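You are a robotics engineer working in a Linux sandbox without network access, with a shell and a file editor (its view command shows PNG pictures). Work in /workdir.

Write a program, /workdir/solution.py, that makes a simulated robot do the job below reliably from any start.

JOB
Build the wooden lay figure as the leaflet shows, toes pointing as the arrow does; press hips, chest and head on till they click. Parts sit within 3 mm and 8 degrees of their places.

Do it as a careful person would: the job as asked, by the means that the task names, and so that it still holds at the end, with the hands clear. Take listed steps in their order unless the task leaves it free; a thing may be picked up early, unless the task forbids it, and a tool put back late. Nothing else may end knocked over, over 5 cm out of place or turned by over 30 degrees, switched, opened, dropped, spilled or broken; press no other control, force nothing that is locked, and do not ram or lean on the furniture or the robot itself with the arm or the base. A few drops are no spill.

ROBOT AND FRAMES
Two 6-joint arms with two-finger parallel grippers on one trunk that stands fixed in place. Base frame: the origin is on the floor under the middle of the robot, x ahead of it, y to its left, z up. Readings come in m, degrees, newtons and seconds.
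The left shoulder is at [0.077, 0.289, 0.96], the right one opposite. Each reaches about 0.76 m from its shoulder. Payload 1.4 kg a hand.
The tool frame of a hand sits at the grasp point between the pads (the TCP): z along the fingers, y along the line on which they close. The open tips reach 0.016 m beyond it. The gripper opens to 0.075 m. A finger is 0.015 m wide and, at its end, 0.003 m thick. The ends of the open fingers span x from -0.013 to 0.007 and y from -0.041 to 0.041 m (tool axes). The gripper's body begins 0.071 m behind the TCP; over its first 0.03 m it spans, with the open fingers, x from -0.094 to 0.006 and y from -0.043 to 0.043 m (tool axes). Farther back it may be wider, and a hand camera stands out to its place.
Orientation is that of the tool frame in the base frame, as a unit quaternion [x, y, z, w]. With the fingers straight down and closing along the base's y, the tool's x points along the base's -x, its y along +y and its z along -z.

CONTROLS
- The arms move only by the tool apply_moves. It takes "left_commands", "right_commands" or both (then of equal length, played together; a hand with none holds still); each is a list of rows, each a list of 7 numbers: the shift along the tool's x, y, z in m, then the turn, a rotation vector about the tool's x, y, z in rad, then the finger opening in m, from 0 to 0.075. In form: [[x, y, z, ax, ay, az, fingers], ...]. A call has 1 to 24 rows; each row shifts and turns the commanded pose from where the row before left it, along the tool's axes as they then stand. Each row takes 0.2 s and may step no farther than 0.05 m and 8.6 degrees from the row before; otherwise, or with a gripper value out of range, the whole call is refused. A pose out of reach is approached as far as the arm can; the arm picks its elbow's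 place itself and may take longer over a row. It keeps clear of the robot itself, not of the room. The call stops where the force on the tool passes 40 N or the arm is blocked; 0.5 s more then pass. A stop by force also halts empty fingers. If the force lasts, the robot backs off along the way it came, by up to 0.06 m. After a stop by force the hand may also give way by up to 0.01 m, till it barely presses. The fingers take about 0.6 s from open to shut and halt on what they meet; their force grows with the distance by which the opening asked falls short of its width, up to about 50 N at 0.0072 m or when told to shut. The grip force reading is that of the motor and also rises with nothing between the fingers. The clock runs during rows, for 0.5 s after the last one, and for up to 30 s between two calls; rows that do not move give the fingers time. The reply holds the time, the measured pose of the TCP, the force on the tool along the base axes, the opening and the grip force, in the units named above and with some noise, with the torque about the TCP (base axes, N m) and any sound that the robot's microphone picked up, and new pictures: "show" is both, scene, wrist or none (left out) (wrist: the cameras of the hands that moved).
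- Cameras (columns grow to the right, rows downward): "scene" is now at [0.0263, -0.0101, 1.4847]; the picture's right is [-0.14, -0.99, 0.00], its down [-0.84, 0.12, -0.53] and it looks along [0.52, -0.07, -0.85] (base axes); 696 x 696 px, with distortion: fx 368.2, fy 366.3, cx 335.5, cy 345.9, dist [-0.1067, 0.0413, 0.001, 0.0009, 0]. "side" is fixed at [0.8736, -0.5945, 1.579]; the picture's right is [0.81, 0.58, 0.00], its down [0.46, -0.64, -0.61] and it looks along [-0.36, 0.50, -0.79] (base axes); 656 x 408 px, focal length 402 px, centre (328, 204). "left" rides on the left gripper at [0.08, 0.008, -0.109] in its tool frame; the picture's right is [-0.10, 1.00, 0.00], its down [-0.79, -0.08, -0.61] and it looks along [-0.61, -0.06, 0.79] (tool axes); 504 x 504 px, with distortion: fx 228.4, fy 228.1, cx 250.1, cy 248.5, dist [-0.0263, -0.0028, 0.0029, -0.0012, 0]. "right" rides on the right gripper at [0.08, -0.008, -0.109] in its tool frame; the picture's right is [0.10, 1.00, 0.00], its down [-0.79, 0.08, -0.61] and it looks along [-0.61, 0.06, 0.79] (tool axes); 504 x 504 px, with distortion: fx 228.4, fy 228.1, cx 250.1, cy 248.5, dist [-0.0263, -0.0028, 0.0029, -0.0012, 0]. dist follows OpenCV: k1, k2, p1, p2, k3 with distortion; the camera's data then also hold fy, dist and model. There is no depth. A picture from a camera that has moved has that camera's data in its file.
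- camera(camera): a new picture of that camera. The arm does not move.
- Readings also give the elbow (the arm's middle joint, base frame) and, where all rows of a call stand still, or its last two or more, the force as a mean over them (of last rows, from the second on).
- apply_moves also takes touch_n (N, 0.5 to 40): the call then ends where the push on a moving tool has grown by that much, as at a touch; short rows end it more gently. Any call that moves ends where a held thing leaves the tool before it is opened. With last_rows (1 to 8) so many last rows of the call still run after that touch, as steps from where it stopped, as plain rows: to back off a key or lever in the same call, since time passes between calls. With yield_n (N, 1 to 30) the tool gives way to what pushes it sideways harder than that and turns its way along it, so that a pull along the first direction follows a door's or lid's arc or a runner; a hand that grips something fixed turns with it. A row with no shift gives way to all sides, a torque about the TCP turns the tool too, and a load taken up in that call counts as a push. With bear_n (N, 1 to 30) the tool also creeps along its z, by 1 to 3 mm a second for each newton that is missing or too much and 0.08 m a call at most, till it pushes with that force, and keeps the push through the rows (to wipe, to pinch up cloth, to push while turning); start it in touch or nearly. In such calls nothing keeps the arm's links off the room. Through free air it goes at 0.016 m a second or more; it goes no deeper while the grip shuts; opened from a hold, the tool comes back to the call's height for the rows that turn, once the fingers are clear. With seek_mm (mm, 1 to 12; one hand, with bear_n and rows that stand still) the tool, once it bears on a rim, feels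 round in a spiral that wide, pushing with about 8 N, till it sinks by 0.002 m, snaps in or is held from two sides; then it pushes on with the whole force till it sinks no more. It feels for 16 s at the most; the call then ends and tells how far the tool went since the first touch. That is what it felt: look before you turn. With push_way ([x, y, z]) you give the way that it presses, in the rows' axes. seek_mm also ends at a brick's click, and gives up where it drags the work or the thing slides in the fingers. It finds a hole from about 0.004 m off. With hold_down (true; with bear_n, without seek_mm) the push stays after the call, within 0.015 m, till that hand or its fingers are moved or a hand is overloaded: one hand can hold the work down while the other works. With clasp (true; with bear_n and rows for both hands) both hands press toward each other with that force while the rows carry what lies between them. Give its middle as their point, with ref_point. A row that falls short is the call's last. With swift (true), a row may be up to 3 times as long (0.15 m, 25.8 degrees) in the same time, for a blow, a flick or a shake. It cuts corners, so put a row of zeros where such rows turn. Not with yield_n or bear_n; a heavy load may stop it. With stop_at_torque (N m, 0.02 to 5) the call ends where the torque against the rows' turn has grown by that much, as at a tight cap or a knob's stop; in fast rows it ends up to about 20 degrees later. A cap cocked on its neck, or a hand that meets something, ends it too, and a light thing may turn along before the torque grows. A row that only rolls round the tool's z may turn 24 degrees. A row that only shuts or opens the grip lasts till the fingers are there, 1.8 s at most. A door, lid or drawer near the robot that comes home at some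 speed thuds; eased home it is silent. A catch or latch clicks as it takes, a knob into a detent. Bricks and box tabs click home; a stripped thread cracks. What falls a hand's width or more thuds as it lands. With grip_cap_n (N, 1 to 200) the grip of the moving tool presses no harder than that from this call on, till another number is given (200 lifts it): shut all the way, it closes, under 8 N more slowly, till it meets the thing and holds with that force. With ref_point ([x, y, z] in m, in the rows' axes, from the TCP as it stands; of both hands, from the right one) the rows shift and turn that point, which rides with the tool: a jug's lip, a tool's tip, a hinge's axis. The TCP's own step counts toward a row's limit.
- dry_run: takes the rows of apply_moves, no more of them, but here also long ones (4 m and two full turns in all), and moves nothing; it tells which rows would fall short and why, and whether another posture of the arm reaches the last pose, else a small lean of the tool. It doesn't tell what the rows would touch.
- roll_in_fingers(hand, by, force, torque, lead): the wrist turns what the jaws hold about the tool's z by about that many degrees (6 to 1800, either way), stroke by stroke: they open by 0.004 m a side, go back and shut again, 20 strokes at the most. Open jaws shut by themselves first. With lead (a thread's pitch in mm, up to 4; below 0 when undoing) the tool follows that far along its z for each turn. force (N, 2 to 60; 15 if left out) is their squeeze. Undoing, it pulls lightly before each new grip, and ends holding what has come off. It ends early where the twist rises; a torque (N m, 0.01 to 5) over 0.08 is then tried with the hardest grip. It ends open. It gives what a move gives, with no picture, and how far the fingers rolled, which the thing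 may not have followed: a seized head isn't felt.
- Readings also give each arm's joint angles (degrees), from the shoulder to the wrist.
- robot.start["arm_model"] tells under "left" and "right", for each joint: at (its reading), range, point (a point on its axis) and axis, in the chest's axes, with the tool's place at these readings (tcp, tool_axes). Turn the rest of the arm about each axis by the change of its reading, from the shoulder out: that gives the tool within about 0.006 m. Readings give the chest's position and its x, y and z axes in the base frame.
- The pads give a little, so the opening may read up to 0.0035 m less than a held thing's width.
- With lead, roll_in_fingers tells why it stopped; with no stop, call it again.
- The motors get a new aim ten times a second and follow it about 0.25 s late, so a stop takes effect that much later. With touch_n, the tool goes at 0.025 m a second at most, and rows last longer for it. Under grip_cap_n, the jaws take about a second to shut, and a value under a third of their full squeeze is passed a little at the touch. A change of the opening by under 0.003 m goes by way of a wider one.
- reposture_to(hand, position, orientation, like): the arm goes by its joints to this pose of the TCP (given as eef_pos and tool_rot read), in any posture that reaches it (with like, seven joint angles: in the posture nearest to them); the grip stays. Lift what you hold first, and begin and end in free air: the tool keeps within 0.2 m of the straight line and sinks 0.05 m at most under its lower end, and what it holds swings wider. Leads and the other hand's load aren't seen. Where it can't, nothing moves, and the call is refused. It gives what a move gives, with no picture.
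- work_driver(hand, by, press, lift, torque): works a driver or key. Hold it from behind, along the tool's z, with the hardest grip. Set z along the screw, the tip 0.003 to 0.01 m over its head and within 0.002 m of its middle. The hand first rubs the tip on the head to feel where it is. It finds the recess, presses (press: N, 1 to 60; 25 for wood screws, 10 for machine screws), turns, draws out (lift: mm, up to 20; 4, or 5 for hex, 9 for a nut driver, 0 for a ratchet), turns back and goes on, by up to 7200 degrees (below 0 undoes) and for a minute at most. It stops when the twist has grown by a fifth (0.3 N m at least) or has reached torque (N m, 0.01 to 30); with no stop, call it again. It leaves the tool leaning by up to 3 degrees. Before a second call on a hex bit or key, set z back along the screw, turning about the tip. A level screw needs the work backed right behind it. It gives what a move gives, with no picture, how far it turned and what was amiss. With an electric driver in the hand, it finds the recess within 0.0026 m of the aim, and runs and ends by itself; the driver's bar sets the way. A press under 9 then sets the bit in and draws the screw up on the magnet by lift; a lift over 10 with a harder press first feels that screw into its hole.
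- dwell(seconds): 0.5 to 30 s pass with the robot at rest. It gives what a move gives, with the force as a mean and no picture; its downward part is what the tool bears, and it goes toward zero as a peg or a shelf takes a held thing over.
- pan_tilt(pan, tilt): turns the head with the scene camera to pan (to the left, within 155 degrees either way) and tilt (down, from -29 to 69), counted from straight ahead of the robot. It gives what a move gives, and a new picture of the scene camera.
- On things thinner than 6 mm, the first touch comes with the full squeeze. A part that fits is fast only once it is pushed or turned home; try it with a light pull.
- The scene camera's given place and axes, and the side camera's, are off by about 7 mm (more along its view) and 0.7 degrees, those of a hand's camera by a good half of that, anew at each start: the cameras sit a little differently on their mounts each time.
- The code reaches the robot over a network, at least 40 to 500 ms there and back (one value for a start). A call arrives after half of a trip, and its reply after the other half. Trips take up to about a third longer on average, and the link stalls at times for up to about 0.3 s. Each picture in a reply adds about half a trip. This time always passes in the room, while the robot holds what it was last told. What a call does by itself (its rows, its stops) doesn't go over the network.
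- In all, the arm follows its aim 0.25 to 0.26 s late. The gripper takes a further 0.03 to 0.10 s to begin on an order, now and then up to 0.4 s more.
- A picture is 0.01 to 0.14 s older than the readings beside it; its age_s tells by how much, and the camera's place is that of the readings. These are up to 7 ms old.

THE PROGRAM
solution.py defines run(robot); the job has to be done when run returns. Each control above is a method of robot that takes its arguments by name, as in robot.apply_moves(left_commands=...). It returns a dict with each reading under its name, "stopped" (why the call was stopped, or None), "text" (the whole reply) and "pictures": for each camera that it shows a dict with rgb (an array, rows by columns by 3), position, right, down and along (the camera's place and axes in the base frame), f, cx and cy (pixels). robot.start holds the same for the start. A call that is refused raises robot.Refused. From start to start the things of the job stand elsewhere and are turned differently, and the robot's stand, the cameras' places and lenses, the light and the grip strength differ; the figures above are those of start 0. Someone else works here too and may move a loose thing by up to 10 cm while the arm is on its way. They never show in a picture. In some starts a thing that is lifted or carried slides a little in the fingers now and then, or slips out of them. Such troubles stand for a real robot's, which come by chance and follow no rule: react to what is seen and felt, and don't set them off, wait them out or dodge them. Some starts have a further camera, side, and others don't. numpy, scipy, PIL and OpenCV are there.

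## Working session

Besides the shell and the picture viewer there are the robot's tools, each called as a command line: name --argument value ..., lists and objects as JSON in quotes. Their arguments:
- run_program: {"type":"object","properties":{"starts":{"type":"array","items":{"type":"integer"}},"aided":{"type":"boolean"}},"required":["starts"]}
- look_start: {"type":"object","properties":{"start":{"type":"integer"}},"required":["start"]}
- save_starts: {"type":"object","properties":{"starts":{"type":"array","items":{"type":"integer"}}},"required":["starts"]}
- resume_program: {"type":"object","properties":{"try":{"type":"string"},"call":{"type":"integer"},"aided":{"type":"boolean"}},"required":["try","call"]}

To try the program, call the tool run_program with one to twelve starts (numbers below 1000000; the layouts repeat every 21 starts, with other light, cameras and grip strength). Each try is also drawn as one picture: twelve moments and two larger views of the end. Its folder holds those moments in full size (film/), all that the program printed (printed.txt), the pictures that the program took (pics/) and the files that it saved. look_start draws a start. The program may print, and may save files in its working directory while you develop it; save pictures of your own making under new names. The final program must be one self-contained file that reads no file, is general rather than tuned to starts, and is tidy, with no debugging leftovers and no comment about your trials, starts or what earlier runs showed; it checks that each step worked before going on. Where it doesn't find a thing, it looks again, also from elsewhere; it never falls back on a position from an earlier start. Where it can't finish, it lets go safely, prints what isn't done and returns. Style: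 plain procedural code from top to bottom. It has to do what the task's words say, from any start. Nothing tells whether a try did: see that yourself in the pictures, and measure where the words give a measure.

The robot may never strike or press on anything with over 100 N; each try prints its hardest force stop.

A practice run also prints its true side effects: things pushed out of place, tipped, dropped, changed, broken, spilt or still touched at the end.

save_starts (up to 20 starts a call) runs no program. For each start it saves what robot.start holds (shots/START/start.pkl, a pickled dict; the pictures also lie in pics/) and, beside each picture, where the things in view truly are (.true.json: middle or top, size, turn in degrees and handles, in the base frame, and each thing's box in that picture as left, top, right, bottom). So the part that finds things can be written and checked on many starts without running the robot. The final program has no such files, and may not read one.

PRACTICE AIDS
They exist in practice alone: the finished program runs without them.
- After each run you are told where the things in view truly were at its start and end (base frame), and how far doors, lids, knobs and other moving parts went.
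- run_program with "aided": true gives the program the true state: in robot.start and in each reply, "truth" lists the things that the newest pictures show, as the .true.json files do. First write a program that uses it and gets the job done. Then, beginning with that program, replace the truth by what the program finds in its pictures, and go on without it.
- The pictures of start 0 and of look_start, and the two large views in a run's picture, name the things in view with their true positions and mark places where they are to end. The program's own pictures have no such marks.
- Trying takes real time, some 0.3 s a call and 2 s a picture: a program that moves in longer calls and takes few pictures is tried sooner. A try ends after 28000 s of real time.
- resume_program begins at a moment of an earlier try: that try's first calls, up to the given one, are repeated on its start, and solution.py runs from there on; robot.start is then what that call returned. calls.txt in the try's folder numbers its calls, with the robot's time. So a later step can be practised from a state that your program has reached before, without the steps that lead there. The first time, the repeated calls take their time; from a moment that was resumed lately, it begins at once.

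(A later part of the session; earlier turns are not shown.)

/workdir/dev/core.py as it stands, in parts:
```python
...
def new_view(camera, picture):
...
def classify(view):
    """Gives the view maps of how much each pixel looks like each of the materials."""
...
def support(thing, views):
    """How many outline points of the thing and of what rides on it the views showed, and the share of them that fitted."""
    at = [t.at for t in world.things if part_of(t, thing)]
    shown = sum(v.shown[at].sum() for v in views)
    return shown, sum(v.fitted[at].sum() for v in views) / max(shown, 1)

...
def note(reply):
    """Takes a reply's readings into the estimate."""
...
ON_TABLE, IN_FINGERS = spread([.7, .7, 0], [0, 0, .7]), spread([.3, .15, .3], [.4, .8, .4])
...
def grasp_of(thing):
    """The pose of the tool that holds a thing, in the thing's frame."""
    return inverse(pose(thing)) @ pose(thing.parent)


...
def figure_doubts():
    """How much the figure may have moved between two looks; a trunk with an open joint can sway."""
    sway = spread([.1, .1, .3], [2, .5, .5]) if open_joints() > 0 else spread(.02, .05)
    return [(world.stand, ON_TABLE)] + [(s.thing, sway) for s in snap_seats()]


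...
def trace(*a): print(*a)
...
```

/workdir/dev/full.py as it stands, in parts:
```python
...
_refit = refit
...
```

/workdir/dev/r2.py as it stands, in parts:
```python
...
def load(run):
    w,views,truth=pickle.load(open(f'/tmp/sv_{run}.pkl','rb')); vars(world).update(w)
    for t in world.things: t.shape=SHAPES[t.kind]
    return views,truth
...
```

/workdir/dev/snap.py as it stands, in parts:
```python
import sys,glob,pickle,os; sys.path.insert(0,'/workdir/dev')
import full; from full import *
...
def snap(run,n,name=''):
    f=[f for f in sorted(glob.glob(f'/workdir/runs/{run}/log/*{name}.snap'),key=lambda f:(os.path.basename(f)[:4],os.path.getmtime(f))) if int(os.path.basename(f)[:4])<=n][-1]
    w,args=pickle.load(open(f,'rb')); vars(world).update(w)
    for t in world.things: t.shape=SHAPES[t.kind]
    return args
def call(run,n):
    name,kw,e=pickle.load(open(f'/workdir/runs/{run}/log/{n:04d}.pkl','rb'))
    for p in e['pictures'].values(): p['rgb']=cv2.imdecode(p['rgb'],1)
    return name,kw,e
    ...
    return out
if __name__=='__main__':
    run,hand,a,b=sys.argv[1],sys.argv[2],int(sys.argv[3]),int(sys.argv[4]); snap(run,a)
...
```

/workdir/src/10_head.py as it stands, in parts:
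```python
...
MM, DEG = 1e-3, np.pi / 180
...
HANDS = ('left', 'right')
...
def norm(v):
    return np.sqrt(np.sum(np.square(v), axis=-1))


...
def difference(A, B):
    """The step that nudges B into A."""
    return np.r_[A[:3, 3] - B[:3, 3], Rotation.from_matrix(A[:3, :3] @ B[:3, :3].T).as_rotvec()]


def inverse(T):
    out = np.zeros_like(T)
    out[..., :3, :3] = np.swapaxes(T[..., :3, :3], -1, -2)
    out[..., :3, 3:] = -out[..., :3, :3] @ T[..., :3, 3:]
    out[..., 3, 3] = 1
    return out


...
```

View /workdir/view/a.png

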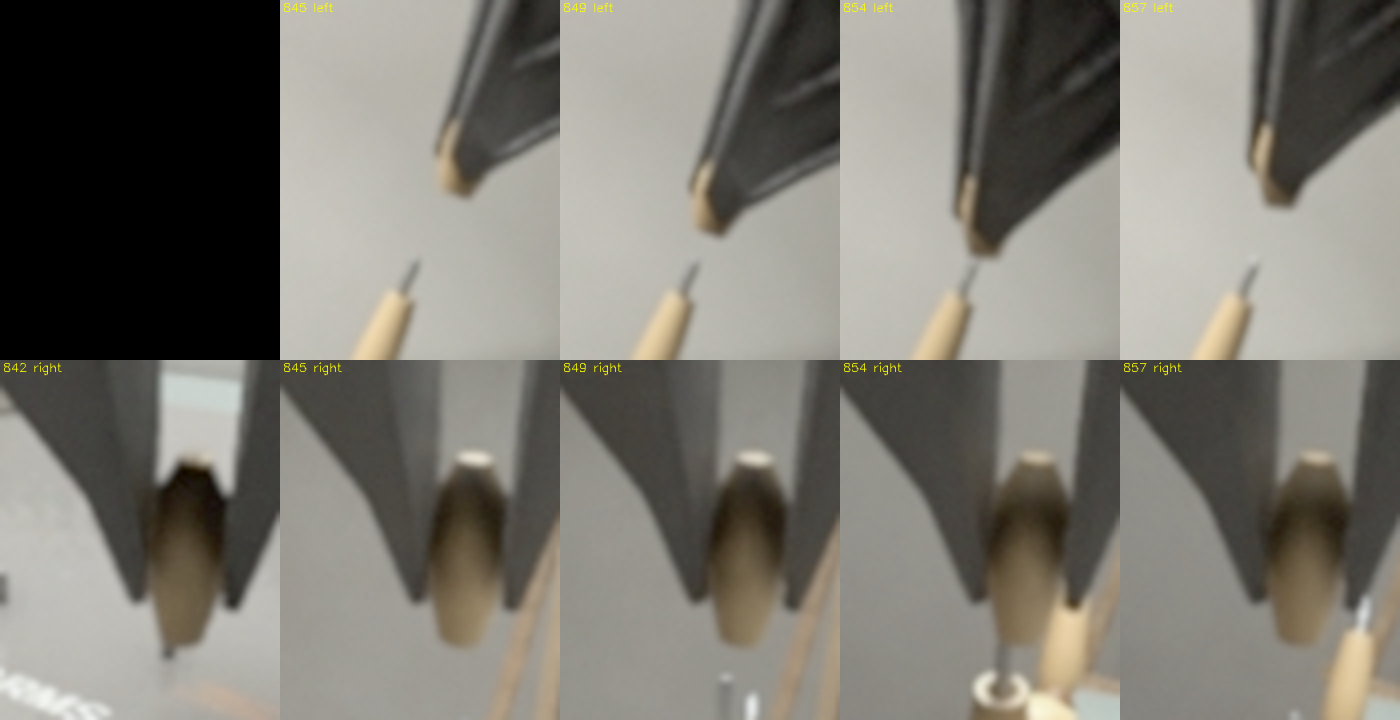

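```bash
cd /tmp/rp; export OMP_NUM_THREADS=1; cat > /tmp/jumps.py <<'EOF'
import sys,re,glob,pickle,numpy as np
from scipy.spatial.transform import Rotation as R
for f in sorted(sum([glob.glob(f'/workdir/runs/{p}*/log/trace.txt') for p in sys.argv[1:]],[])):
    run=f.split('/')[-3]; L=open(f).read().split('\n'); inside=False
    for i,l in enumerate(L):
        b=re.sub(r'^\[[^\]]*\]\s*','',l)
        if b.startswith('thread'): inside=True; kind=b.split('@')[0][7:]
        if b.startswith(('seat ','SETBACK')): inside=False
        if inside and b.startswith('fit l+r'):
            n=int(l[1:5]); name,kw,e=pickle.load(open(f'/workdir/runs/{run}/log/{n+1:04d}.pkl','rb'))
            for h in 'left','right':
                rows=kw.get(h+'_commands')
                if rows and rows[0][6]==0:
                    r=np.degrees(np.array(rows)[:,3:6].sum(0))
                    if np.linalg.norm(r)>5:
                        nxt=[re.sub(r'^\[[^\]]*\]\s*','',m) for m in L[i+1:i+25]]; nxt=[re.sub(r'\s+',' ',m)[:34] for m in nxt if m.startswith(('mouth','seat ','SETB'))][:2]
                        print(run,n,kind,h[0],np.round(r),b[8:].split(' stand')[0],nxt)
EOF
python /tmp/jumps.py 032 028; sed -n '/^def support/,/^def [a-z_]*(.*):$/p' /workdir/src/50_measure.py | head -40; cat /workdir/src/40_filter.py | sed -n 60,162p
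```

```text
028_start10 182 foot l [ 1. 14.  1.] foot 61/0.90 ['mouth [-0.33 -0.29 -8.9 ]', 'seat foot@[0.422, 0.015, 0.893] le']
028_start13 439 thigh l [ 1. -8.  1.] thigh 61/0.93 ['mouth [ -0.11 -0.25 -11.5 ]', 'seat thigh@[0.415, -0.047, 0.891] ']
028_start13 514 waist r [ -2. -11.  -1.] waist 49/0.84 ['mouth [-0.52 -0.28 -2.4 ]', 'mouth [ 0.1 -0.18 -7.31]']
028_start14 286 thigh l [ -1. -10.  -5.] thigh 54/0.98 ['mouth [ 0.63 -1.29 -0.84]', 'mouth [-0.31 -0.31 -7.15]']
028_start14 401 waist r [-9.  2.  6.] waist 43/0.74 ['mouth [-0.21 -1.79 -0.43]', 'mouth [ 1.48 -2.69 -5.34]']
028_start17 668 hand r [-3.  8.  2.] hand 37/0.81 ['mouth [-0.62 -1.22 0.76]', 'SETBACK the right arm cannot reach']
028_start8 78 foot l [ 3. -6. -2.] foot 50/0.84 ['mouth [-0.31 1.31 -1.14]', 'mouth [1.79 1.1 7.22]']
028_start8 107 foot l [ 0. 17.  2.] foot 53/0.92 ['mouth [ 0.3 1.38 -3.52]', 'SETBACK the left arm cannot reach']
032_start29 892 hand r [-4. 12. -6.] hand 27/0.89 ['mouth [-1.18 1.02 -5.86]', 'mouth [-0.58 0.88 -8.12]']
032_start31 488 waist r [-4. 15. -3.] waist 43/0.91 ['mouth [-0.43 1.88 -0.45]', 'mouth [-0.78 2.18 -7.63]']
032_start31 499 waist r [  3. -14.   4.] waist 39/1.00 ['mouth [-0.78 2.18 -7.63]', 'seat waist@[0.417, 0.002, 0.938] l']
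032_start31 507 waist r [-6. 16. -5.] waist 40/0.80 ['mouth [-0.78 2.18 -7.63]', 'seat waist@[0.417, 0.002, 0.938] l']
032_start31 886 hand l [  3. -14.  -2.] hand 32/0.84 ['mouth [-0.25 0.61 -5.55]', 'seat hand@[0.416, 0.075, 1.057] le']
032_start32 222 foot r [-1.  5. -1.] foot 65/0.85 ['mouth [ 0.58 1.04 -4.29]', 'seat foot@[0.42, -0.024, 0.898] le']
032_start32 814 hand l [-0. 15. -2.] hand 23/0.78 ['mouth [-0.54 1.02 1.22]', 'mouth [ 0.93 -0.32 -5.31]']
032_start32 823 hand l [-9.  2.  8.] hand 21/0.67 ['mouth [ 0.93 -0.32 -5.31]', 'seat hand@[0.39, 0.069, 1.056] lea']
032_start33 136 foot l [ 10. -25.   7.] foot 43/0.81 ['mouth [ 0.03 -1.02 2.66]', 'mouth [-0.38 0.84 -2.43]']
032_start33 160 foot l [-2. -7. -2.] foot 39/0.95 ['mouth [-1.17 -1.23 -1.61]', 'mouth [-0.9 0.28 -1.48]']
032_start34 114 foot l [ 1.  9. -0.] foot 56/0.80 ['mouth [-0.51 1.13 -6.17]', 'seat foot@[0.417, -0.013, 0.896] l']
032_start34 707 hand l [ 0. -7. -2.] hand 34/0.82 ['mouth [-0.51 0.05 -6.98]', 'seat hand@[0.416, 0.079, 1.056] le']
032_start35 468 waist r [ 6. 13. -3.] waist 41/0.85 ['mouth [ 1.18 -0.8 4.25]', 'mouth [ 0.72 -0.04 4.63]']
032_start36 378 thigh l [ 4. -6.  6.] thigh 59/0.90 ['mouth [-0.35 0.18 -7.72]', 'seat thigh@[0.466, 0.013, 0.894] l']
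032_start36 891 hand l [-2. -5. -3.] hand 29/0.83 ['mouth [ 0.48 0. -5.12]', 'seat hand@[0.464, 0.071, 1.057] le']
032_start39 244 foot l [ -0. -16.  -2.] foot 44/0.84 ['mouth [-0.89 0.2 -2.01]', 'mouth [ 0.12 0.77 -2.9 ]']
032_start39 265 foot l [ -1. -12.   0.] foot 38/0.89 ['mouth [-0.4 0.06 -0.78]', 'mouth [ 0.22 -1.2 -3.2 ]']
032_start39 288 foot l [  1. -12.   1.] foot 28/0.93 ['mouth [-0.6 -0.48 -1.5 ]', 'mouth [ 0.96 -0.26 -7.77]']
032_start40 552 waist r [-4. -3. 13.] waist 42/0.98 ['mouth [-0.19 0.14 -7.61]', 'seat waist@[0.454, -0.007, 0.938] ']
032_start40 849 hand r [-2. 15. -6.] hand 28/0.86 ['mouth [0.6 2.53 2.54]']
032_start40 868 hand r [-5. -1.  7.] hand 26/0.88 []
def support(thing, views):
    """How many outline points of the thing and of what rides on it the views showed, and the share of them that fitted."""
    at = [t.at for t in world.things if part_of(t, thing)]
    shown = sum(v.shown[at].sum() for v in views)
    return shown, sum(v.fitted[at].sum() for v in views) / max(shown, 1)
    return pose(body.parent, joints) @ nudged(body.T, world.x[six(body.at)])


def carried(J, at, axes, origin):
    """Adds to a Jacobian the six states that shift and turn a body along given axes."""
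    J[:, six(at)] = np.block([[axes, np.cross(origin, axes.T).T], [np.zeros((3, 3)), axes]])
    return J


def jacobian(body, joints):
    """How the body's twist depends on the state."""
    if body is None or isinstance(body, str):
        J = np.zeros((6, len(world.x)))
        if body:
            F = frames(body, true_joints(body, joints))
            J[:, six(OFFSETS[body])] = J[:, six(PLAYS[body])] = joint_twists(F)
            carried(J, TOOLS[body], F[-1, :3, :3], F[-1, :3, 3])
        return J
    return carried(jacobian(body.parent, joints), body.at, pose(body.parent, joints)[:3, :3], pose(body, joints)[:3, 3])


def anchor(thing, state, parent, T, sigma, pivot=None):
    """Starts a thing's estimate afresh at the pose T."""
    thing.state, thing.parent, thing.T = state, parent, inverse(pose(parent)) @ T
    s = six(thing.at)
    world.x[s] = world.P[s] = world.P[:, s] = 0
    loosen(thing, sigma, pivot)


def loosen(thing, sigma, pivot=None):
    """The thing may have shifted, and turned about a pivot, in the frame of what carries it."""
    A = np.eye(6)
    if pivot is not None:
        A[:3, 3:] = np.cross(pivot - thing.T[:3, 3], np.eye(3)).T
    world.P[six(thing.at), six(thing.at)] += A * sigma ** 2 @ A.T


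def age_play(hand, travel):
    """What is known of an arm's play fades as its joints travel."""
    keep = np.exp(-norm(travel) / (25 * DEG)) * (.7 + .3 * np.exp(-abs(travel) / DEG))
    s = six(PLAYS[hand])
    world.x[s] *= keep
    world.P[s] *= keep[:, None]
    world.P[:, s] *= keep
    world.P[s, s] += np.diag((1 - keep ** 2) * PLAY ** 2)


def present():
    """The things whose places are known."""
    return [t for t in world.things if (world.stand if t.state == 'mounted' else t).state != 'lost']


def lost():
    return [t for t in world.things if t.state == 'lost']


def held(hand):
    return next((t for t in world.things if t.state == 'held' and t.parent == hand), None)


def part_of(thing, base):
    """Whether the thing is the base or, where that is a part of the trunk, rides on it."""
    return thing is base or base is not world.stand and thing.state == 'mounted' and part_of(thing.parent.parent, base)


def present_spheres(ignore=()):
    return np.vstack([NOTHING] + [moved(pose(t), t.shape.spheres) for t in present() if not any(t is i for i in ignore)])


def place_camera(view):
    """Sets the view's camera pose, its Jacobian and the pieces that may hide things, from the state."""
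    hand = view.camera if view.camera in HANDS else None
    carrier = pose(hand, view.joints)
    view.T = carrier @ nudged(world.mount[hand] if hand else view.given, world.x[six(MOUNTS[view.camera])])
    view.J = carried(jacobian(hand, view.joints), MOUNTS[view.camera], carrier[:3, :3], view.T[:3, 3])
    view.screens = [(np.eye(4), BEAM)] + [(pose(world.mat), LEAFLET)] * (world.mat.state != 'lost')
    for h in HANDS:
        F = true_frames(h, true_joints(h, view.joints))
        view.screens += [(F[-1], piece) for piece in hand_pieces(h, view.opening[h], h != hand)]
        view.screens += [(F[i], piece) for i, piece in ARM_PIECES if h != hand]


def fuse(views, sense, rounds):
    """Iterated Kalman update. sense(view, round) yields, piece by piece, what carries the piece, its points,
    the picture directions in which they were measured, the offsets found, their weights and the piece's common error."""
    start, identity = world.x.copy(), np.eye(len(world.x))
    for k in range(rounds):
        H, g = np.zeros_like(world.P), np.zeros_like(world.x)
        for view in views:
            place_camera(view)
            for relative, points, normals, offsets, weights, common in sense(view, k):
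                A = np.c_[pixel_rates(view, points, normals), offsets]
                B = np.c_[normals, np.ones(len(points))] * common
                AB = (A.T * weights) @ B
                M = (A.T * weights) @ A - AB @ np.linalg.solve((B.T * weights) @ B + np.eye(3), AB.T)
                H += relative.T @ M[:6, :6] @ relative
                g += relative.T @ M[:6, 6]
        gain = np.linalg.solve(identity + world.P @ H, world.P)
        world.x = start + gain @ (g + H @ (world.x - start))
    world.P = (gain + gain.T) / 2
    for view in views:
        place_camera(view)
```

```bash
cd /tmp/rp; export OMP_NUM_THREADS=1; cat > /workdir/dev/rethread.py <<'EOF'
# estimation-only replay of threads: rethread.py RUN:CALL ...
import sys,re; sys.path.insert(0,'/workdir/dev')
from snap import *
F=full
def replay(run,n,quiet=False):
    L=open(f'/workdir/runs/{run}/log/trace.txt').read().split('\n')
    thing,step=snap(run,n,'thread'); n0=max(int(l[1:5]) for l in L if re.search(r'\]\s+thread ',l) and int(l[1:5])<=n)
    n1=min(int(l[1:5]) for l in L if re.search(r'\]\s+(seat |SETBACK)',l) and int(l[1:5])>n0)
    g0=inverse(grasp_of(thing)); out=[]
    for c in range(n0+1,n1+1):
        name,kw,e=call(run,c); note(e)
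        if e['pictures']:
            views=[classify(new_view(h,e['pictures'][h])) for h in HANDS]; log=[]
            fo=F.fit_outlines
            def spy(v,*a):
                fo(v,*a); s,sh=support(thing,v); d=difference(inverse(grasp_of(thing)),g0); log.append(f'{s*sh:.0f}/{s:.0f} y{d[4]/DEG:.0f}')
            F.fit_outlines=spy; F._refit(views,(thing,IN_FINGERS),*figure_doubts()); F.fit_outlines=fo
            d=difference(inverse(grasp_of(thing)),g0)
            out.append(f"{c}:"+' > '.join(log)+(f' =y{d[4]/DEG:.0f}' if len(log)>1 else ''))
    print(run,thing.kind,' | '.join(out),flush=True)
if __name__=='__main__':
    for a in sys.argv[1:]: r,n=a.split(':'); replay(r,int(n))
EOF
time python /workdir/dev/rethread.py 032_start29:892 032_start31:488 032_start31:886 032_start32:222 032_start32:814 032_start33:136 032_start34:114 032_start34:707 032_start36:378 032_start36:891 032_start39:244 032_start40:552 032_start40:849 028_start10:182 028_start13:439 028_start13:514 028_start14:286 028_start8:107 2>&1 | cut -c1-420
```

```text
032_start29 hand 892:20/27 y-1 > 24/27 y-12 =y-12 | 896:26/27 y-10 | 901:21/23 y-10 | 904:24/27 y-9 | 908:24/27 y-8 | 916:17/20 y-8
032_start31 waist 445:33/40 y1 | 448:31/38 y2 | 454:27/38 y2 > 29/39 y-12 =y2 | 457:34/39 y3 | 460:30/39 y3 > 32/40 y-6 =y3 | 464:27/37 y3 > 26/39 y-11 =y3 | 467:32/39 y3 | 470:31/39 y3 > 31/41 y-9 =y3 | 474:27/37 y2 > 26/39 y-11 =y2 | 477:31/38 y3 | 480:31/39 y3 > 32/41 y-6 =y3 | 484:27/37 y3 > 27/39 y-3 =y3 | 488:30/40 y3 > 39/43 y-12 =y-12 | 491:31/41 y-13 > 31/40 y-11 =y-13 | 496:29/41 y-12 > 27/40 y-18 =y-12 | 4
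032_start31 hand 872:23/30 y-0 > 27/32 y9 =y-0 | 876:22/31 y1 > 24/31 y2 =y1 | 883:19/30 y3 > 23/31 y17 =y17 | 886:26/33 y15 > 27/32 y13 =y15 | 890:22/32 y13 > 26/33 y12 =y12 | 896:24/34 y12 > 25/34 y12 =y12
032_start32 foot 201:58/64 y-1 | 204:59/64 y-1 | 211:52/66 y-3 > 56/65 y-5 =y-3 | 214:54/65 y-4 | 217:60/65 y-5 | 222:47/65 y-7 > 55/65 y-10 =y-10
032_start32 hand 810:21/29 y0 > 23/31 y-1 =y0 | 814:18/29 y2 > 18/23 y-15 =y-15 | 820:11/13 y-14 | 823:14/22 y-13 > 14/21 y-17 =y-17 | 827:13/17 y-14 > 13/16 y-35 =y-14 | 831:15/17 y-13
032_start33 foot 124:47/51 y-0 | 127:47/51 y-0 | 133:4/46 y0 > 39/44 y22 =y22 | 136:29/41 y24 > 35/43 y27 =y24 | 139:37/42 y26 | 145:38/40 y27 | 148:38/41 y27 | 151:37/43 y27 | 157:30/42 y30 > 36/39 y33 =y33 | 160:37/39 y33 | 163:35/39 y33 | 169:32/38 y35 | 173:27/28 y35 > 27/28 y35 =y35 | 176:27/28 y35 > 27/28 y35 =y35 | 180:25/28 y35 > 25/28 y35 =y35 | 183:26/29 y36 > 26/29 y36 =y36 | 186:27/28 y36 > 27/29 y36 =y36
032_start34 foot 106:42/52 y-0 | 109:48/54 y-1 | 114:27/54 y-4 > 45/56 y-11 =y-11
032_start34 hand 696:25/31 y2 | 700:23/33 y2 > 23/33 y3 =y2 | 704:17/29 y3 > 23/31 y11 =y11 | 707:28/34 y10 | 711:27/33 y9 | 719:24/34 y9 > 25/35 y2 =y9
032_start36 thigh 378:35/58 y-2 > 53/59 y5 =y5 | 381:55/64 y6 | 386:52/61 y6
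032_start36 hand 880:21/27 y-0 > 22/30 y2 =y-0 | 884:21/28 y0 > 25/30 y5 =y0 | 891:18/26 y0 > 24/29 y6 =y6
032_start39 foot 234:53/54 y-0 | 237:53/55 y-0 | 241:10/54 y1 > 36/43 y16 =y16 | 244:37/44 y16 | 247:39/43 y16 | 251:38/45 y16 | 254:39/42 y16 | 257:39/45 y16 | 262:13/44 y16 > 33/38 y29 =y29 | 265:34/38 y29 | 268:30/39 y29 > 34/40 y29 =y29 | 273:33/38 y29 | 277:32/33 y30 > 32/33 y30 =y30 | 280:33/33 y30 > 33/33 y30 =y30 | 285:21/31 y33 > 24/27 y42 =y42 | 288:27/29 y41 > 27/29 y41 =y41 | 291:19/27 y41 > 23/32 y40 =y4
032_start40 waist 552:34/43 y-1 > 41/42 y2 =y2 | 555:42/42 y1 | 560:43/43 y1
032_start40 hand 845:21/28 y-0 > 22/26 y-17 =y-0 | 849:22/29 y1 > 24/28 y-15 =y-15 | 854:18/21 y-15 | 857:24/26 y-14 | 861:24/26 y-14 | 868:22/27 y-14 > 23/26 y-14 =y-14 | 872:24/26 y-14 | 879:23/26 y-13 | 883:22/24 y-13 | 891:19/24 y-13 > 19/25 y-12 =y-13 | 895:24/29 y-12 | 902:21/25 y-12 | 906:27/31 y-11 | 913:20/25 y-11 | 917:23/28 y-10 | 924:22/25 y-10 | 928:25/29 y-9 | 935:21/25 y-9 | 939:25/28 y-8
028_start10 foot 141:54/60 y-1 | 144:50/59 y-2 | 151:54/60 y-1 | 153:52/60 y-1 | 156:52/60 y-1 | 160:56/60 y-1 | 162:54/60 y-1 | 165:53/60 y-1 | 169:50/59 y-2 | 171:52/60 y-2 | 174:51/59 y-2 | 179:21/60 y-4 > 55/62 y-17 =y-17 | 182:55/61 y-16 | 185:56/64 y-15 | 189:57/63 y-15
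028_start13 thigh 439:42/67 y-2 > 57/61 y7 =y7 | 442:56/60 y7 > 56/60 y7 =y7 | 446:55/59 y7 > 55/59 y7 =y7
028_start13 waist 514:41/49 y10 | 517:46/50 y12 | 521:37/49 y13 > 37/48 y14 =y13 | 523:40/48 y13 | 526:40/48 y12 | 531:44/48 y12
028_start14 thigh 286:45/61 y-1 > 53/54 y9 =y9 | 289:43/51 y8 | 293:41/50 y8 | 295:43/52 y8 | 298:42/51 y8 | 303:40/50 y8
028_start8 foot 78:42/50 y5 | 81:48/50 y6 | 86:47/49 y7 | 88:50/50 y7 | 91:49/51 y7 | 94:48/50 y7 | 96:47/49 y7 | 99:49/50 y7 | 105:11/51 y4 > 54/55 y-10 =y-10 | 107:49/53 y-10 | 110:55/55 y-10 | 118:31/55 y-14 > 53/59 y-19 =y-19 | 121:48/50 y-18
real	1m42.865s
user	1m42.291s
sys	0m0.211s
```

```bash
cd /workdir; wc -l src/*.py; cat src/10_head.py src/20_parts.py src/30_arm.py
```

```text
   125 src/10_head.py
    87 src/20_parts.py
    90 src/30_arm.py
   162 src/40_filter.py
   285 src/50_measure.py
    38 src/55_mat.py
   194 src/57_recognise.py
   133 src/60_space.py
   181 src/65_motion.py
   196 src/70_plan.py
   193 src/75_survey.py
   390 src/80_act.py
   136 src/90_run.py
  2210 total
"""Builds the wooden lay figure on its stand.

One Kalman filter holds the errors of the arms and cameras and the pose of every part, and is fed with the
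outlines of the parts in the pictures. One hand threads a part while the other hand's camera watches from the side.
Poses are 4x4 matrices in the base frame; lengths are in metres, angles in radians, unless a name says otherwise.
"""
import re
from functools import partial
from types import SimpleNamespace as Record

import cv2
import numpy as np
from scipy.sparse.csgraph import dijkstra
from scipy.spatial import ConvexHull
from scipy.spatial.transform import Rotation

MM, DEG = 1e-3, np.pi / 180
X, Y, Z = 0, 1, 2
UP = np.array([0., 0., 1.])
HANDS = ('left', 'right')
OTHER = {'left': 'right', 'right': 'left'}
SIDE = {'left': 1, 'right': -1}
MAT_TOP, TABLE_TOP = .739, .730
MAT_SIZE = np.array([.55, .84])
SIX_SIDES = np.r_[np.eye(3), -np.eye(3)]
NOTHING = np.zeros((0, 4))
LIGHT, DARK, BARE, BLACK, GREY, SOMBRE = range(6)

world = Record()


class Setback(Exception):
    """A step did not work; the caller looks at the scene again and goes on from what it finds."""


class NoWay(Setback):
    """An arm has no way to go where it should; nothing has moved."""


# ---------------------------------------------------------------------------------------------------- geometry

def norm(v):
    return np.sqrt(np.sum(np.square(v), axis=-1))


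def unit(v):
    return v / (norm(v)[..., None] + 1e-12)


def grid(*axes):
    return np.stack(np.meshgrid(*axes, indexing='ij'), -1).reshape(-1, len(axes)).astype(float)


def shift(*v):
    v = np.asarray(v[0] if len(v) == 1 else v, float)
    T = np.tile(np.eye(4), v.shape[:-1] + (1, 1))
    T[..., :3, 3] = v
    return T


def turn(axis, angle):
    i, j = (axis + 1) % 3, (axis + 2) % 3
    T = np.tile(np.eye(4), np.shape(angle) + (1, 1))
    T[..., i, i] = T[..., j, j] = np.cos(angle)
    T[..., j, i] = np.sin(angle)
    T[..., i, j] = -T[..., j, i]
    return T


def nudged(T, step):
    """T shifted by step[:3] and turned about its own origin by the rotation vector step[3:]."""
    out = T.copy()
    out[:3, :3] = cv2.Rodrigues(np.array(step[3:], float))[0] @ T[:3, :3]
    out[:3, 3] += step[:3]
    return out


def difference(A, B):
    """The step that nudges B into A."""
    return np.r_[A[:3, 3] - B[:3, 3], Rotation.from_matrix(A[:3, :3] @ B[:3, :3].T).as_rotvec()]


def inverse(T):
    out = np.zeros_like(T)
    out[..., :3, :3] = np.swapaxes(T[..., :3, :3], -1, -2)
    out[..., :3, 3:] = -out[..., :3, :3] @ T[..., :3, 3:]
    out[..., 3, 3] = 1
    return out


def apply(T, points):
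    return points @ np.swapaxes(T[..., :3, :3], -1, -2) + (T[..., None, :3, 3] if np.ndim(points) > 1 else T[..., :3, 3])


def heading(v):
    return np.arctan2(v[..., Y], v[..., X])


def wrap(angle, period=2 * np.pi):
    return (angle + period / 2) % period - period / 2


def on_plane(x, y, yaw, z=MAT_TOP):
    return shift(np.stack(np.broadcast_arrays(x, y, z), -1)) @ turn(Z, yaw)


def facets(points, bevels):
    """Planes (outward normal, offset) of the convex hull, with further planes that touch it from the given sides."""
    return np.unique(np.round(np.r_[ConvexHull(points).equations, np.c_[bevels, -(points @ bevels.T).max(0)]], 5), axis=0)


def moved(T, spheres):
    centres = apply(T, spheres[:, :3])
    return np.concatenate([centres, np.broadcast_to(spheres[:, 3:], centres.shape[:-1] + (1,))], -1)


def sphere_gap(a, b):
    return (norm(a[..., None, :3] - b[:, :3]) - a[..., 3:] - b[:, 3]).min((-1, -2), initial=1.)


def chain(a, b, radius, gap):
    """Spheres (x, y, z, radius) along a line."""
    n = int(norm(np.subtract(b, a)) / gap) + 2
    return np.c_[np.linspace(a, b, n), np.full(n, radius)]


# ---------------------------------------------------------------------------------------------------- the parts
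# Each part's frame has its origin at the mouth of its bore and z along the bore. The figure faces -y.

def lathe(radii, heights, squash=1., sides=24):
    """Vertices of a turned piece. Millimetres in, metres out; a pair of heights is spread evenly."""
    z = np.linspace(*heights, len(radii)) if len(heights) == 2 else heights
    a = np.arange(sides) * 2 * np.pi / sides
    return np.array([(r * np.cos(t), r * np.sin(t) * squash, h) for r, h in zip(radii, z) for t in a]) * MM


def ball(centre, radius):
    a = np.linspace(.15, np.pi - .15, 11)
    return lathe(radius * np.sin(a), -radius * np.cos(a)) + centre


def spheres_in(points):
    """A few spheres that fill a convex piece to within 2 mm of its surface."""
    planes = facets(points, SIX_SIDES)
    step = max(1.5 * MM, np.ptp(points, axis=0).max() / 30)
    cells = grid(*[(a + b) / 2 + step * np.arange(-n, n + 1) for a, b in zip(points.min(0), points.max(0))
                   for n in [int((b - a) / 2 / step)]])
    depth = -np.max([cells @ p[:3] + p[3] for p in planes], axis=0)
    inner = np.c_[cells, depth][depth > .55 * depth.max()]
    skin = np.r_[cells[(depth > 0) & (depth < step)], points[::3]]
    covers = np.array([norm(skin - s[:3]) < s[3] + 2 * MM for s in inner])
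    chosen = []
    while covers.sum(1).max() > len(skin) / 300:
        chosen.append(covers.sum(1).argmax())
        covers = covers[:, ~covers[chosen[-1]]]
    return inner[chosen] + [0, 0, 0, .5 * MM]


def shape(pieces, ways, grips, makeshifts=(), leans=((X, 90),), rods=(), pins=(), flips=False, bored=True):
    """ways: how many turns about z look alike (0: any). grips: (point in mm, azimuths in degrees or None, width).
    makeshifts: further grips, in which it may turn. leans: the ways it can lie other than upright (axis, degrees).
    flips: whether it is the same upside down. bored: whether its bore goes right through."""
    points = np.vstack([p for _, p in pieces])
    spheres = [spheres_in(p) for m, p in pieces if m != BARE]
    spheres += [chain(a, b, r, 2 * r) for a, b, r in list(rods) + list(pins)]
    return Record(pieces=pieces, ways=ways, grips=grips, makeshifts=makeshifts, leans=leans, rods=rods, flips=flips,
                  bored=bored, points=points, spheres=np.vstack(spheres), height=points[:, Z].max(),
                  middle=(points.min(0) + points.max(0)) / 2)


FOOT_SECTIONS = [(12, 3.5, 3.2, 7), (8, 6.4, 5.4, 12.5), (1, 7.3, 6.5, 13), (-6, 7.8, 6.2, 13), (-12, 8.1, 7, 10.8),
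                 (-18, 8.3, 8.1, 7.8), (-24, 6.4, 5.6, 6.6), (-30, 3.6, 3.6, 4.8)]
FOOT = np.array([(s * w, y, z) for y, low, high, top in FOOT_SECTIONS for s in (-1, 1)
                 for w, z in ((low, 0), (low, top / 2), (high, top))]) * MM
ARROW = np.array([(-11.5, -36.5, 20), (11.5, -36.5, 20), (0, -52.5, 20)]) * MM
LEG_RODS = [shift(s * .018, 0, .020) for s in (-1, 1)]
ARM_RODS = [shift(s * .0329, 0, .043) @ turn(Y, s * 28 * DEG) for s in (-1, 1)]
LEG_ROD_LENGTH, ARM_ROD_LENGTH, ROD_RADIUS = .143, .097, .002
CROSSWISE = (0, 90, 180, 270)

SHAPES = {
    'stand': shape([(DARK, lathe([62, 62, 56.5], [5.5, 14.3, 20.2], sides=72)), (BARE, ARROW)], 1,
                   [((s * 18, 0, 148), None, 4) for s in (-1, 1)], leans=(),
                   rods=[(T[:3, 3], apply(T, UP * LEG_ROD_LENGTH), ROD_RADIUS) for T in LEG_RODS], bored=False),
    'foot': shape([(LIGHT, FOOT)], 1, [((0, y, z), (90, 270), 16) for y, z in ((2, 7), (-6, 7), (-15, 5.5))],
                  [((0, -9, 4.7), (0, 180), 42)], leans=((Y, 90), (Y, -90), (Y, 180))),
    'shin': shape([(LIGHT, lathe([5.5, 6.1, 6.7, 7.2, 7.6, 8.05, 8.2, 7.8, 6.3], [0, 49.2]))], 0, [((0, 0, 33), None, 17)]),
    'knee': shape([(DARK, lathe([5.2, 6.6, 7.6, 8.1, 8.3, 8.1, 7.6, 6.6, 5.2], [0, 14]))], 0, [((0, 0, 7), None, 17)],
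                  flips=True),
    'thigh': shape([(LIGHT, lathe([6.6, 7.6, 8.6, 9.4, 10, 10.5, 10.5, 9.9, 8.3], [0, 54.2]))], 0, [((0, 0, 36), None, 22)]),
    'hips': shape([(LIGHT, lathe([23.7, 26.8, 29.5, 29.8, 29.6, 28, 25, 21.8, 10.5], [0, 30], .55, 40))], 2,
                  [((0, 0, 45), CROSSWISE, 6), ((0, 0, 14), (0, 180), 33)], pins=[(UP * .03, UP * .054, .0035)], bored=False),
    'waist': shape([(DARK, lathe([8.7, 10.6, 11.8, 12.5, 12.8, 12.5, 11.8, 10.6, 8.7], [0, 13.7]))], 0,
                   [((0, 0, 7), None, 26)], leans=((X, 45), (X, 90)), flips=True),
    'chest': shape([(LIGHT, lathe([18.3, 21, 24.5, 27, 28.5, 28.8, 27.3, 14.3], [0, 7.7, 15.4, 23, 30.7, 38.4, 46, 53.3], .6, 40))]
                   + [(DARK, ball(T[:3, 3], 9.4)) for T in ARM_RODS], 2,
                   [((0, 0, 39), (0, 180), 34.5), ((0, 0, 60), None, 5)],
                   rods=[(apply(T, UP * .009), apply(T, UP * ARM_ROD_LENGTH), ROD_RADIUS) for T in ARM_RODS],
                   pins=[(UP * .053, UP * .062, .0025)], bored=False),
    'head': shape([(LIGHT, lathe([6, 8.8, 10.8, 12.6, 13.6, 13.3, 11.3, 8.1, 4.2],
                                 [13, 14.5, 18, 23.3, 29.6, 35.8, 41.1, 44.7, 46])),
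                   (DARK, lathe([7.5, 6.4], [0, 14]))], 0, [((0, 0, 31), None, 27)], bored=False),
    'upper arm': shape([(LIGHT, lathe([6.2, 7.2, 7.8, 7.85, 7.85, 7.65, 7.3, 6.8, 6.3], [0, 31.3])),
                        (DARK, lathe([4.9, 6.7, 7.1, 6.7, 5.2], [31.3, 42]))], 0,
                       [((0, 0, 18), None, 16), ((0, 0, 36.5), None, 14)]),
    'forearm': shape([(LIGHT, lathe([5.7, 6.6, 6.8, 6.7, 6.4, 6, 5.7, 5.2, 4.7], [0, 35.2]))], 0,
                     [((0, 0, 17), None, 13), ((0, 0, 29), None, 11)]),
    'hand': shape([(LIGHT, lathe([5.4, 6.5, 7.9, 8.5, 8.9, 8.6, 8.05, 6.7, 3.2], [0, 29.2], .75))], 2,
                  [((0, 0, 16), (0,), 14)], [((0, 0, 16), (30, 60, 75, 90, 105, 120, 150), 16.5)], bored=False),
}
KIT = ['stand', 'hips', 'waist', 'chest', 'head'] + 2 * ['foot', 'shin', 'knee', 'thigh', 'upper arm', 'forearm', 'hand']


# ---------------------------------------------------------------------------------------------------- the arms

SHOULDER = {h: np.array([.06, .3 * SIDE[h], .96]) for h in HANDS}
LINKS = [shift(0, 0, 0), shift(.02, 0, 0), shift(0, 0, .264), shift(-.06, 0, .2449), shift(0, 0, .074), shift(0, 0, 0)]
AXES = (Z, Y, Y, Y, X, Z)
TOOL = np.array([.0439, 0, .1663])
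LOWEST, HIGHEST = np.array([-140, -85, 18, -88, -88, -118]) * DEG, np.array([140, 100, 170, 88, 88, 118]) * DEG
STIFFNESS = np.array([80., 80., 80., 10., 10., 10.])
LENS = {h: np.array([.08, .008 * SIDE[h], -.109]) for h in HANDS}
WIDEST = .075


def frames(hand, q):
    """Poses of the six joints and, last, of the tool."""
    T, out = shift(SHOULDER[hand]), []
    for j in range(6):
        T = T @ LINKS[j] @ turn(AXES[j], q[..., j])
        out.append(T)
    return np.stack(out + [T @ shift(TOOL)], -3)


def joint_twists(F):
    """For each joint, the velocity of the base frame's origin and the spin that it gives the tool."""
    spin = F[range(6), :3, AXES]
    return np.c_[np.cross(F[:6, :3, 3], spin), spin].T


def joints_for(hand, T):
    """Joint angles for tool poses; where the arm is too short, it is stretched beyond its limit."""
    wrist = T[..., :3, 3] - T[..., :3, :3] @ TOOL - SHOULDER[hand]
    swing = heading(wrist)
    M = turn(Z, -swing) @ T
    pitch = wrap(np.arctan2(M[..., 0, 2], M[..., 2, 2]) - np.pi / 2) + np.pi / 2
    upper, fore, bend = LINKS[2][Z, 3], norm(LINKS[3][:3, 3]), np.arctan2(-LINKS[3][X, 3], LINKS[3][Z, 3])
    r = norm(wrist[..., :2]) - LINKS[1][X, 3] - LINKS[4][Z, 3] * np.sin(pitch)
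    z = wrist[..., Z] - LINKS[4][Z, 3] * np.cos(pitch)
    cosine = (r * r + z * z - upper ** 2 - fore ** 2) / (2 * upper * fore)
    elbow = np.arccos(np.clip(cosine, -1, 1))
    lift = np.arctan2(r, z) - np.arctan2(fore * np.sin(elbow), upper + fore * np.cos(elbow))
    return np.stack([swing, lift, elbow + bend, pitch - lift - elbow - bend, -np.arcsin(np.clip(M[..., 1, 2], -1, 1)),
                     np.arctan2(M[..., 1, 0], M[..., 1, 1])], -1)


def aimed(azimuth, tilt):
    """Tool orientation with the fingers tilted from straight down toward an azimuth, closing horizontally."""
    return turn(Z, azimuth) @ turn(Y, np.pi - tilt)


def slab(*sections, bevels=SIX_SIDES):
    """A convex piece from sections (z, x from, x to, y from, y to) in mm; returns its corners and planes."""
    corners = np.array([(x, y, z) for z, x0, x1, y0, y1 in sections for x in (x0, x1) for y in (y0, y1)]) * MM
    return corners, facets(corners, bevels)


FINGER = [slab((16, -5.5, 5.5, 0, 3), (2, -17, 6, 0, 5.5), bevels=unit(grid([-1, 0, 1], [-1, 0, 1], [.45, 1.3]))),
          slab((2, -17, 6, 0, 5.5), (-42, -53, 6, 0, 24)),
          slab((-42, -53, 6, 0, 24), (-64, -76, 7, 0, 28), (-72, -90, 7, 0, 28))]
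HAND_BODY = [slab((-66, -94, 7, -48, 48), (-102, -94, 7, -48, 48)), slab((-100, -76, -12, -32, 32), (-200, -76, -12, -32, 32))]
CAMERA = {h: [slab(*[(z, x0, x1, 8 * SIDE[h] - 14, 8 * SIDE[h] + 14) for z, x0, x1 in
                     ((-100, 84, 88), (-116, 64, 101), (-123, 66, 104), (-139, 80, 84))]),
              slab((-104, 0, 75, -10, 10), (-128, 0, 85, -10, 10))] for h in HANDS}


def hand_pieces(hand, opening, camera=True):
    """The convex pieces (corners, planes) of a gripper in its tool frame."""
    pieces = []
    for s in (-1, 1):
        for corners, planes in FINGER:
            planes = planes * [1, s, 1, 1]
            planes[:, 3] -= planes[:, Y] * s * opening / 2
            pieces.append((corners * [1, s, 1] + [0, s * opening / 2, 0], planes))
    return pieces + HAND_BODY + (CAMERA[hand] if camera else [])


ARM_PIECES = [(1, slab((-40, -42, 42, -50, 50), (300, -42, 42, -50, 50))),
              (2, slab((-40, -60, 40, -42, 42), (30, -100, 40, -42, 42), (280, -95, -25, -42, 42))),
              (3, slab((-35, -42, 42, -45, 45), (112, -42, 42, -45, 45))),
              (3, slab(*[(z, -95, -35, -y, y) for z, y in ((35, 15), (58, 31), (87, 31), (105, 13))]))]


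def arm_spheres(hand, F, opening):
    """An arm with the joint poses F as coarse spheres, from the fingers back to the shoulder."""
    side = [[(-.001, s * opening / 2, .008, .01), (-.009, s * (opening / 2 + .006), -.012, .017),
             (-.018, s * (opening / 2 + .01), -.04, .03), (-.016, s * .035, -.078, .035), (-.07, s * .035, -.078, .035)]
            for s in (-1, 1)]
    local = [(6, np.vstack(side)), (6, chain(LENS[hand] + [.007, 0, -.01], (0, 0, -.11), .022, .03)),
             (6, chain((-.044, 0, -.1), (-.044, 0, -.16), .04, .04)), (3, np.array([(0, 0, .074, .055), (-.065, 0, .07, .044), (0, 0, 0, .055)])),
             (2, chain((-.06, 0, .245), (-.03, 0, .02), .055, .05)), (1, chain((0, 0, .264), (0, 0, 0), .06, .06))]
    return np.concatenate([moved(F[..., i, :, :], spheres) for i, spheres in local], -2)
```

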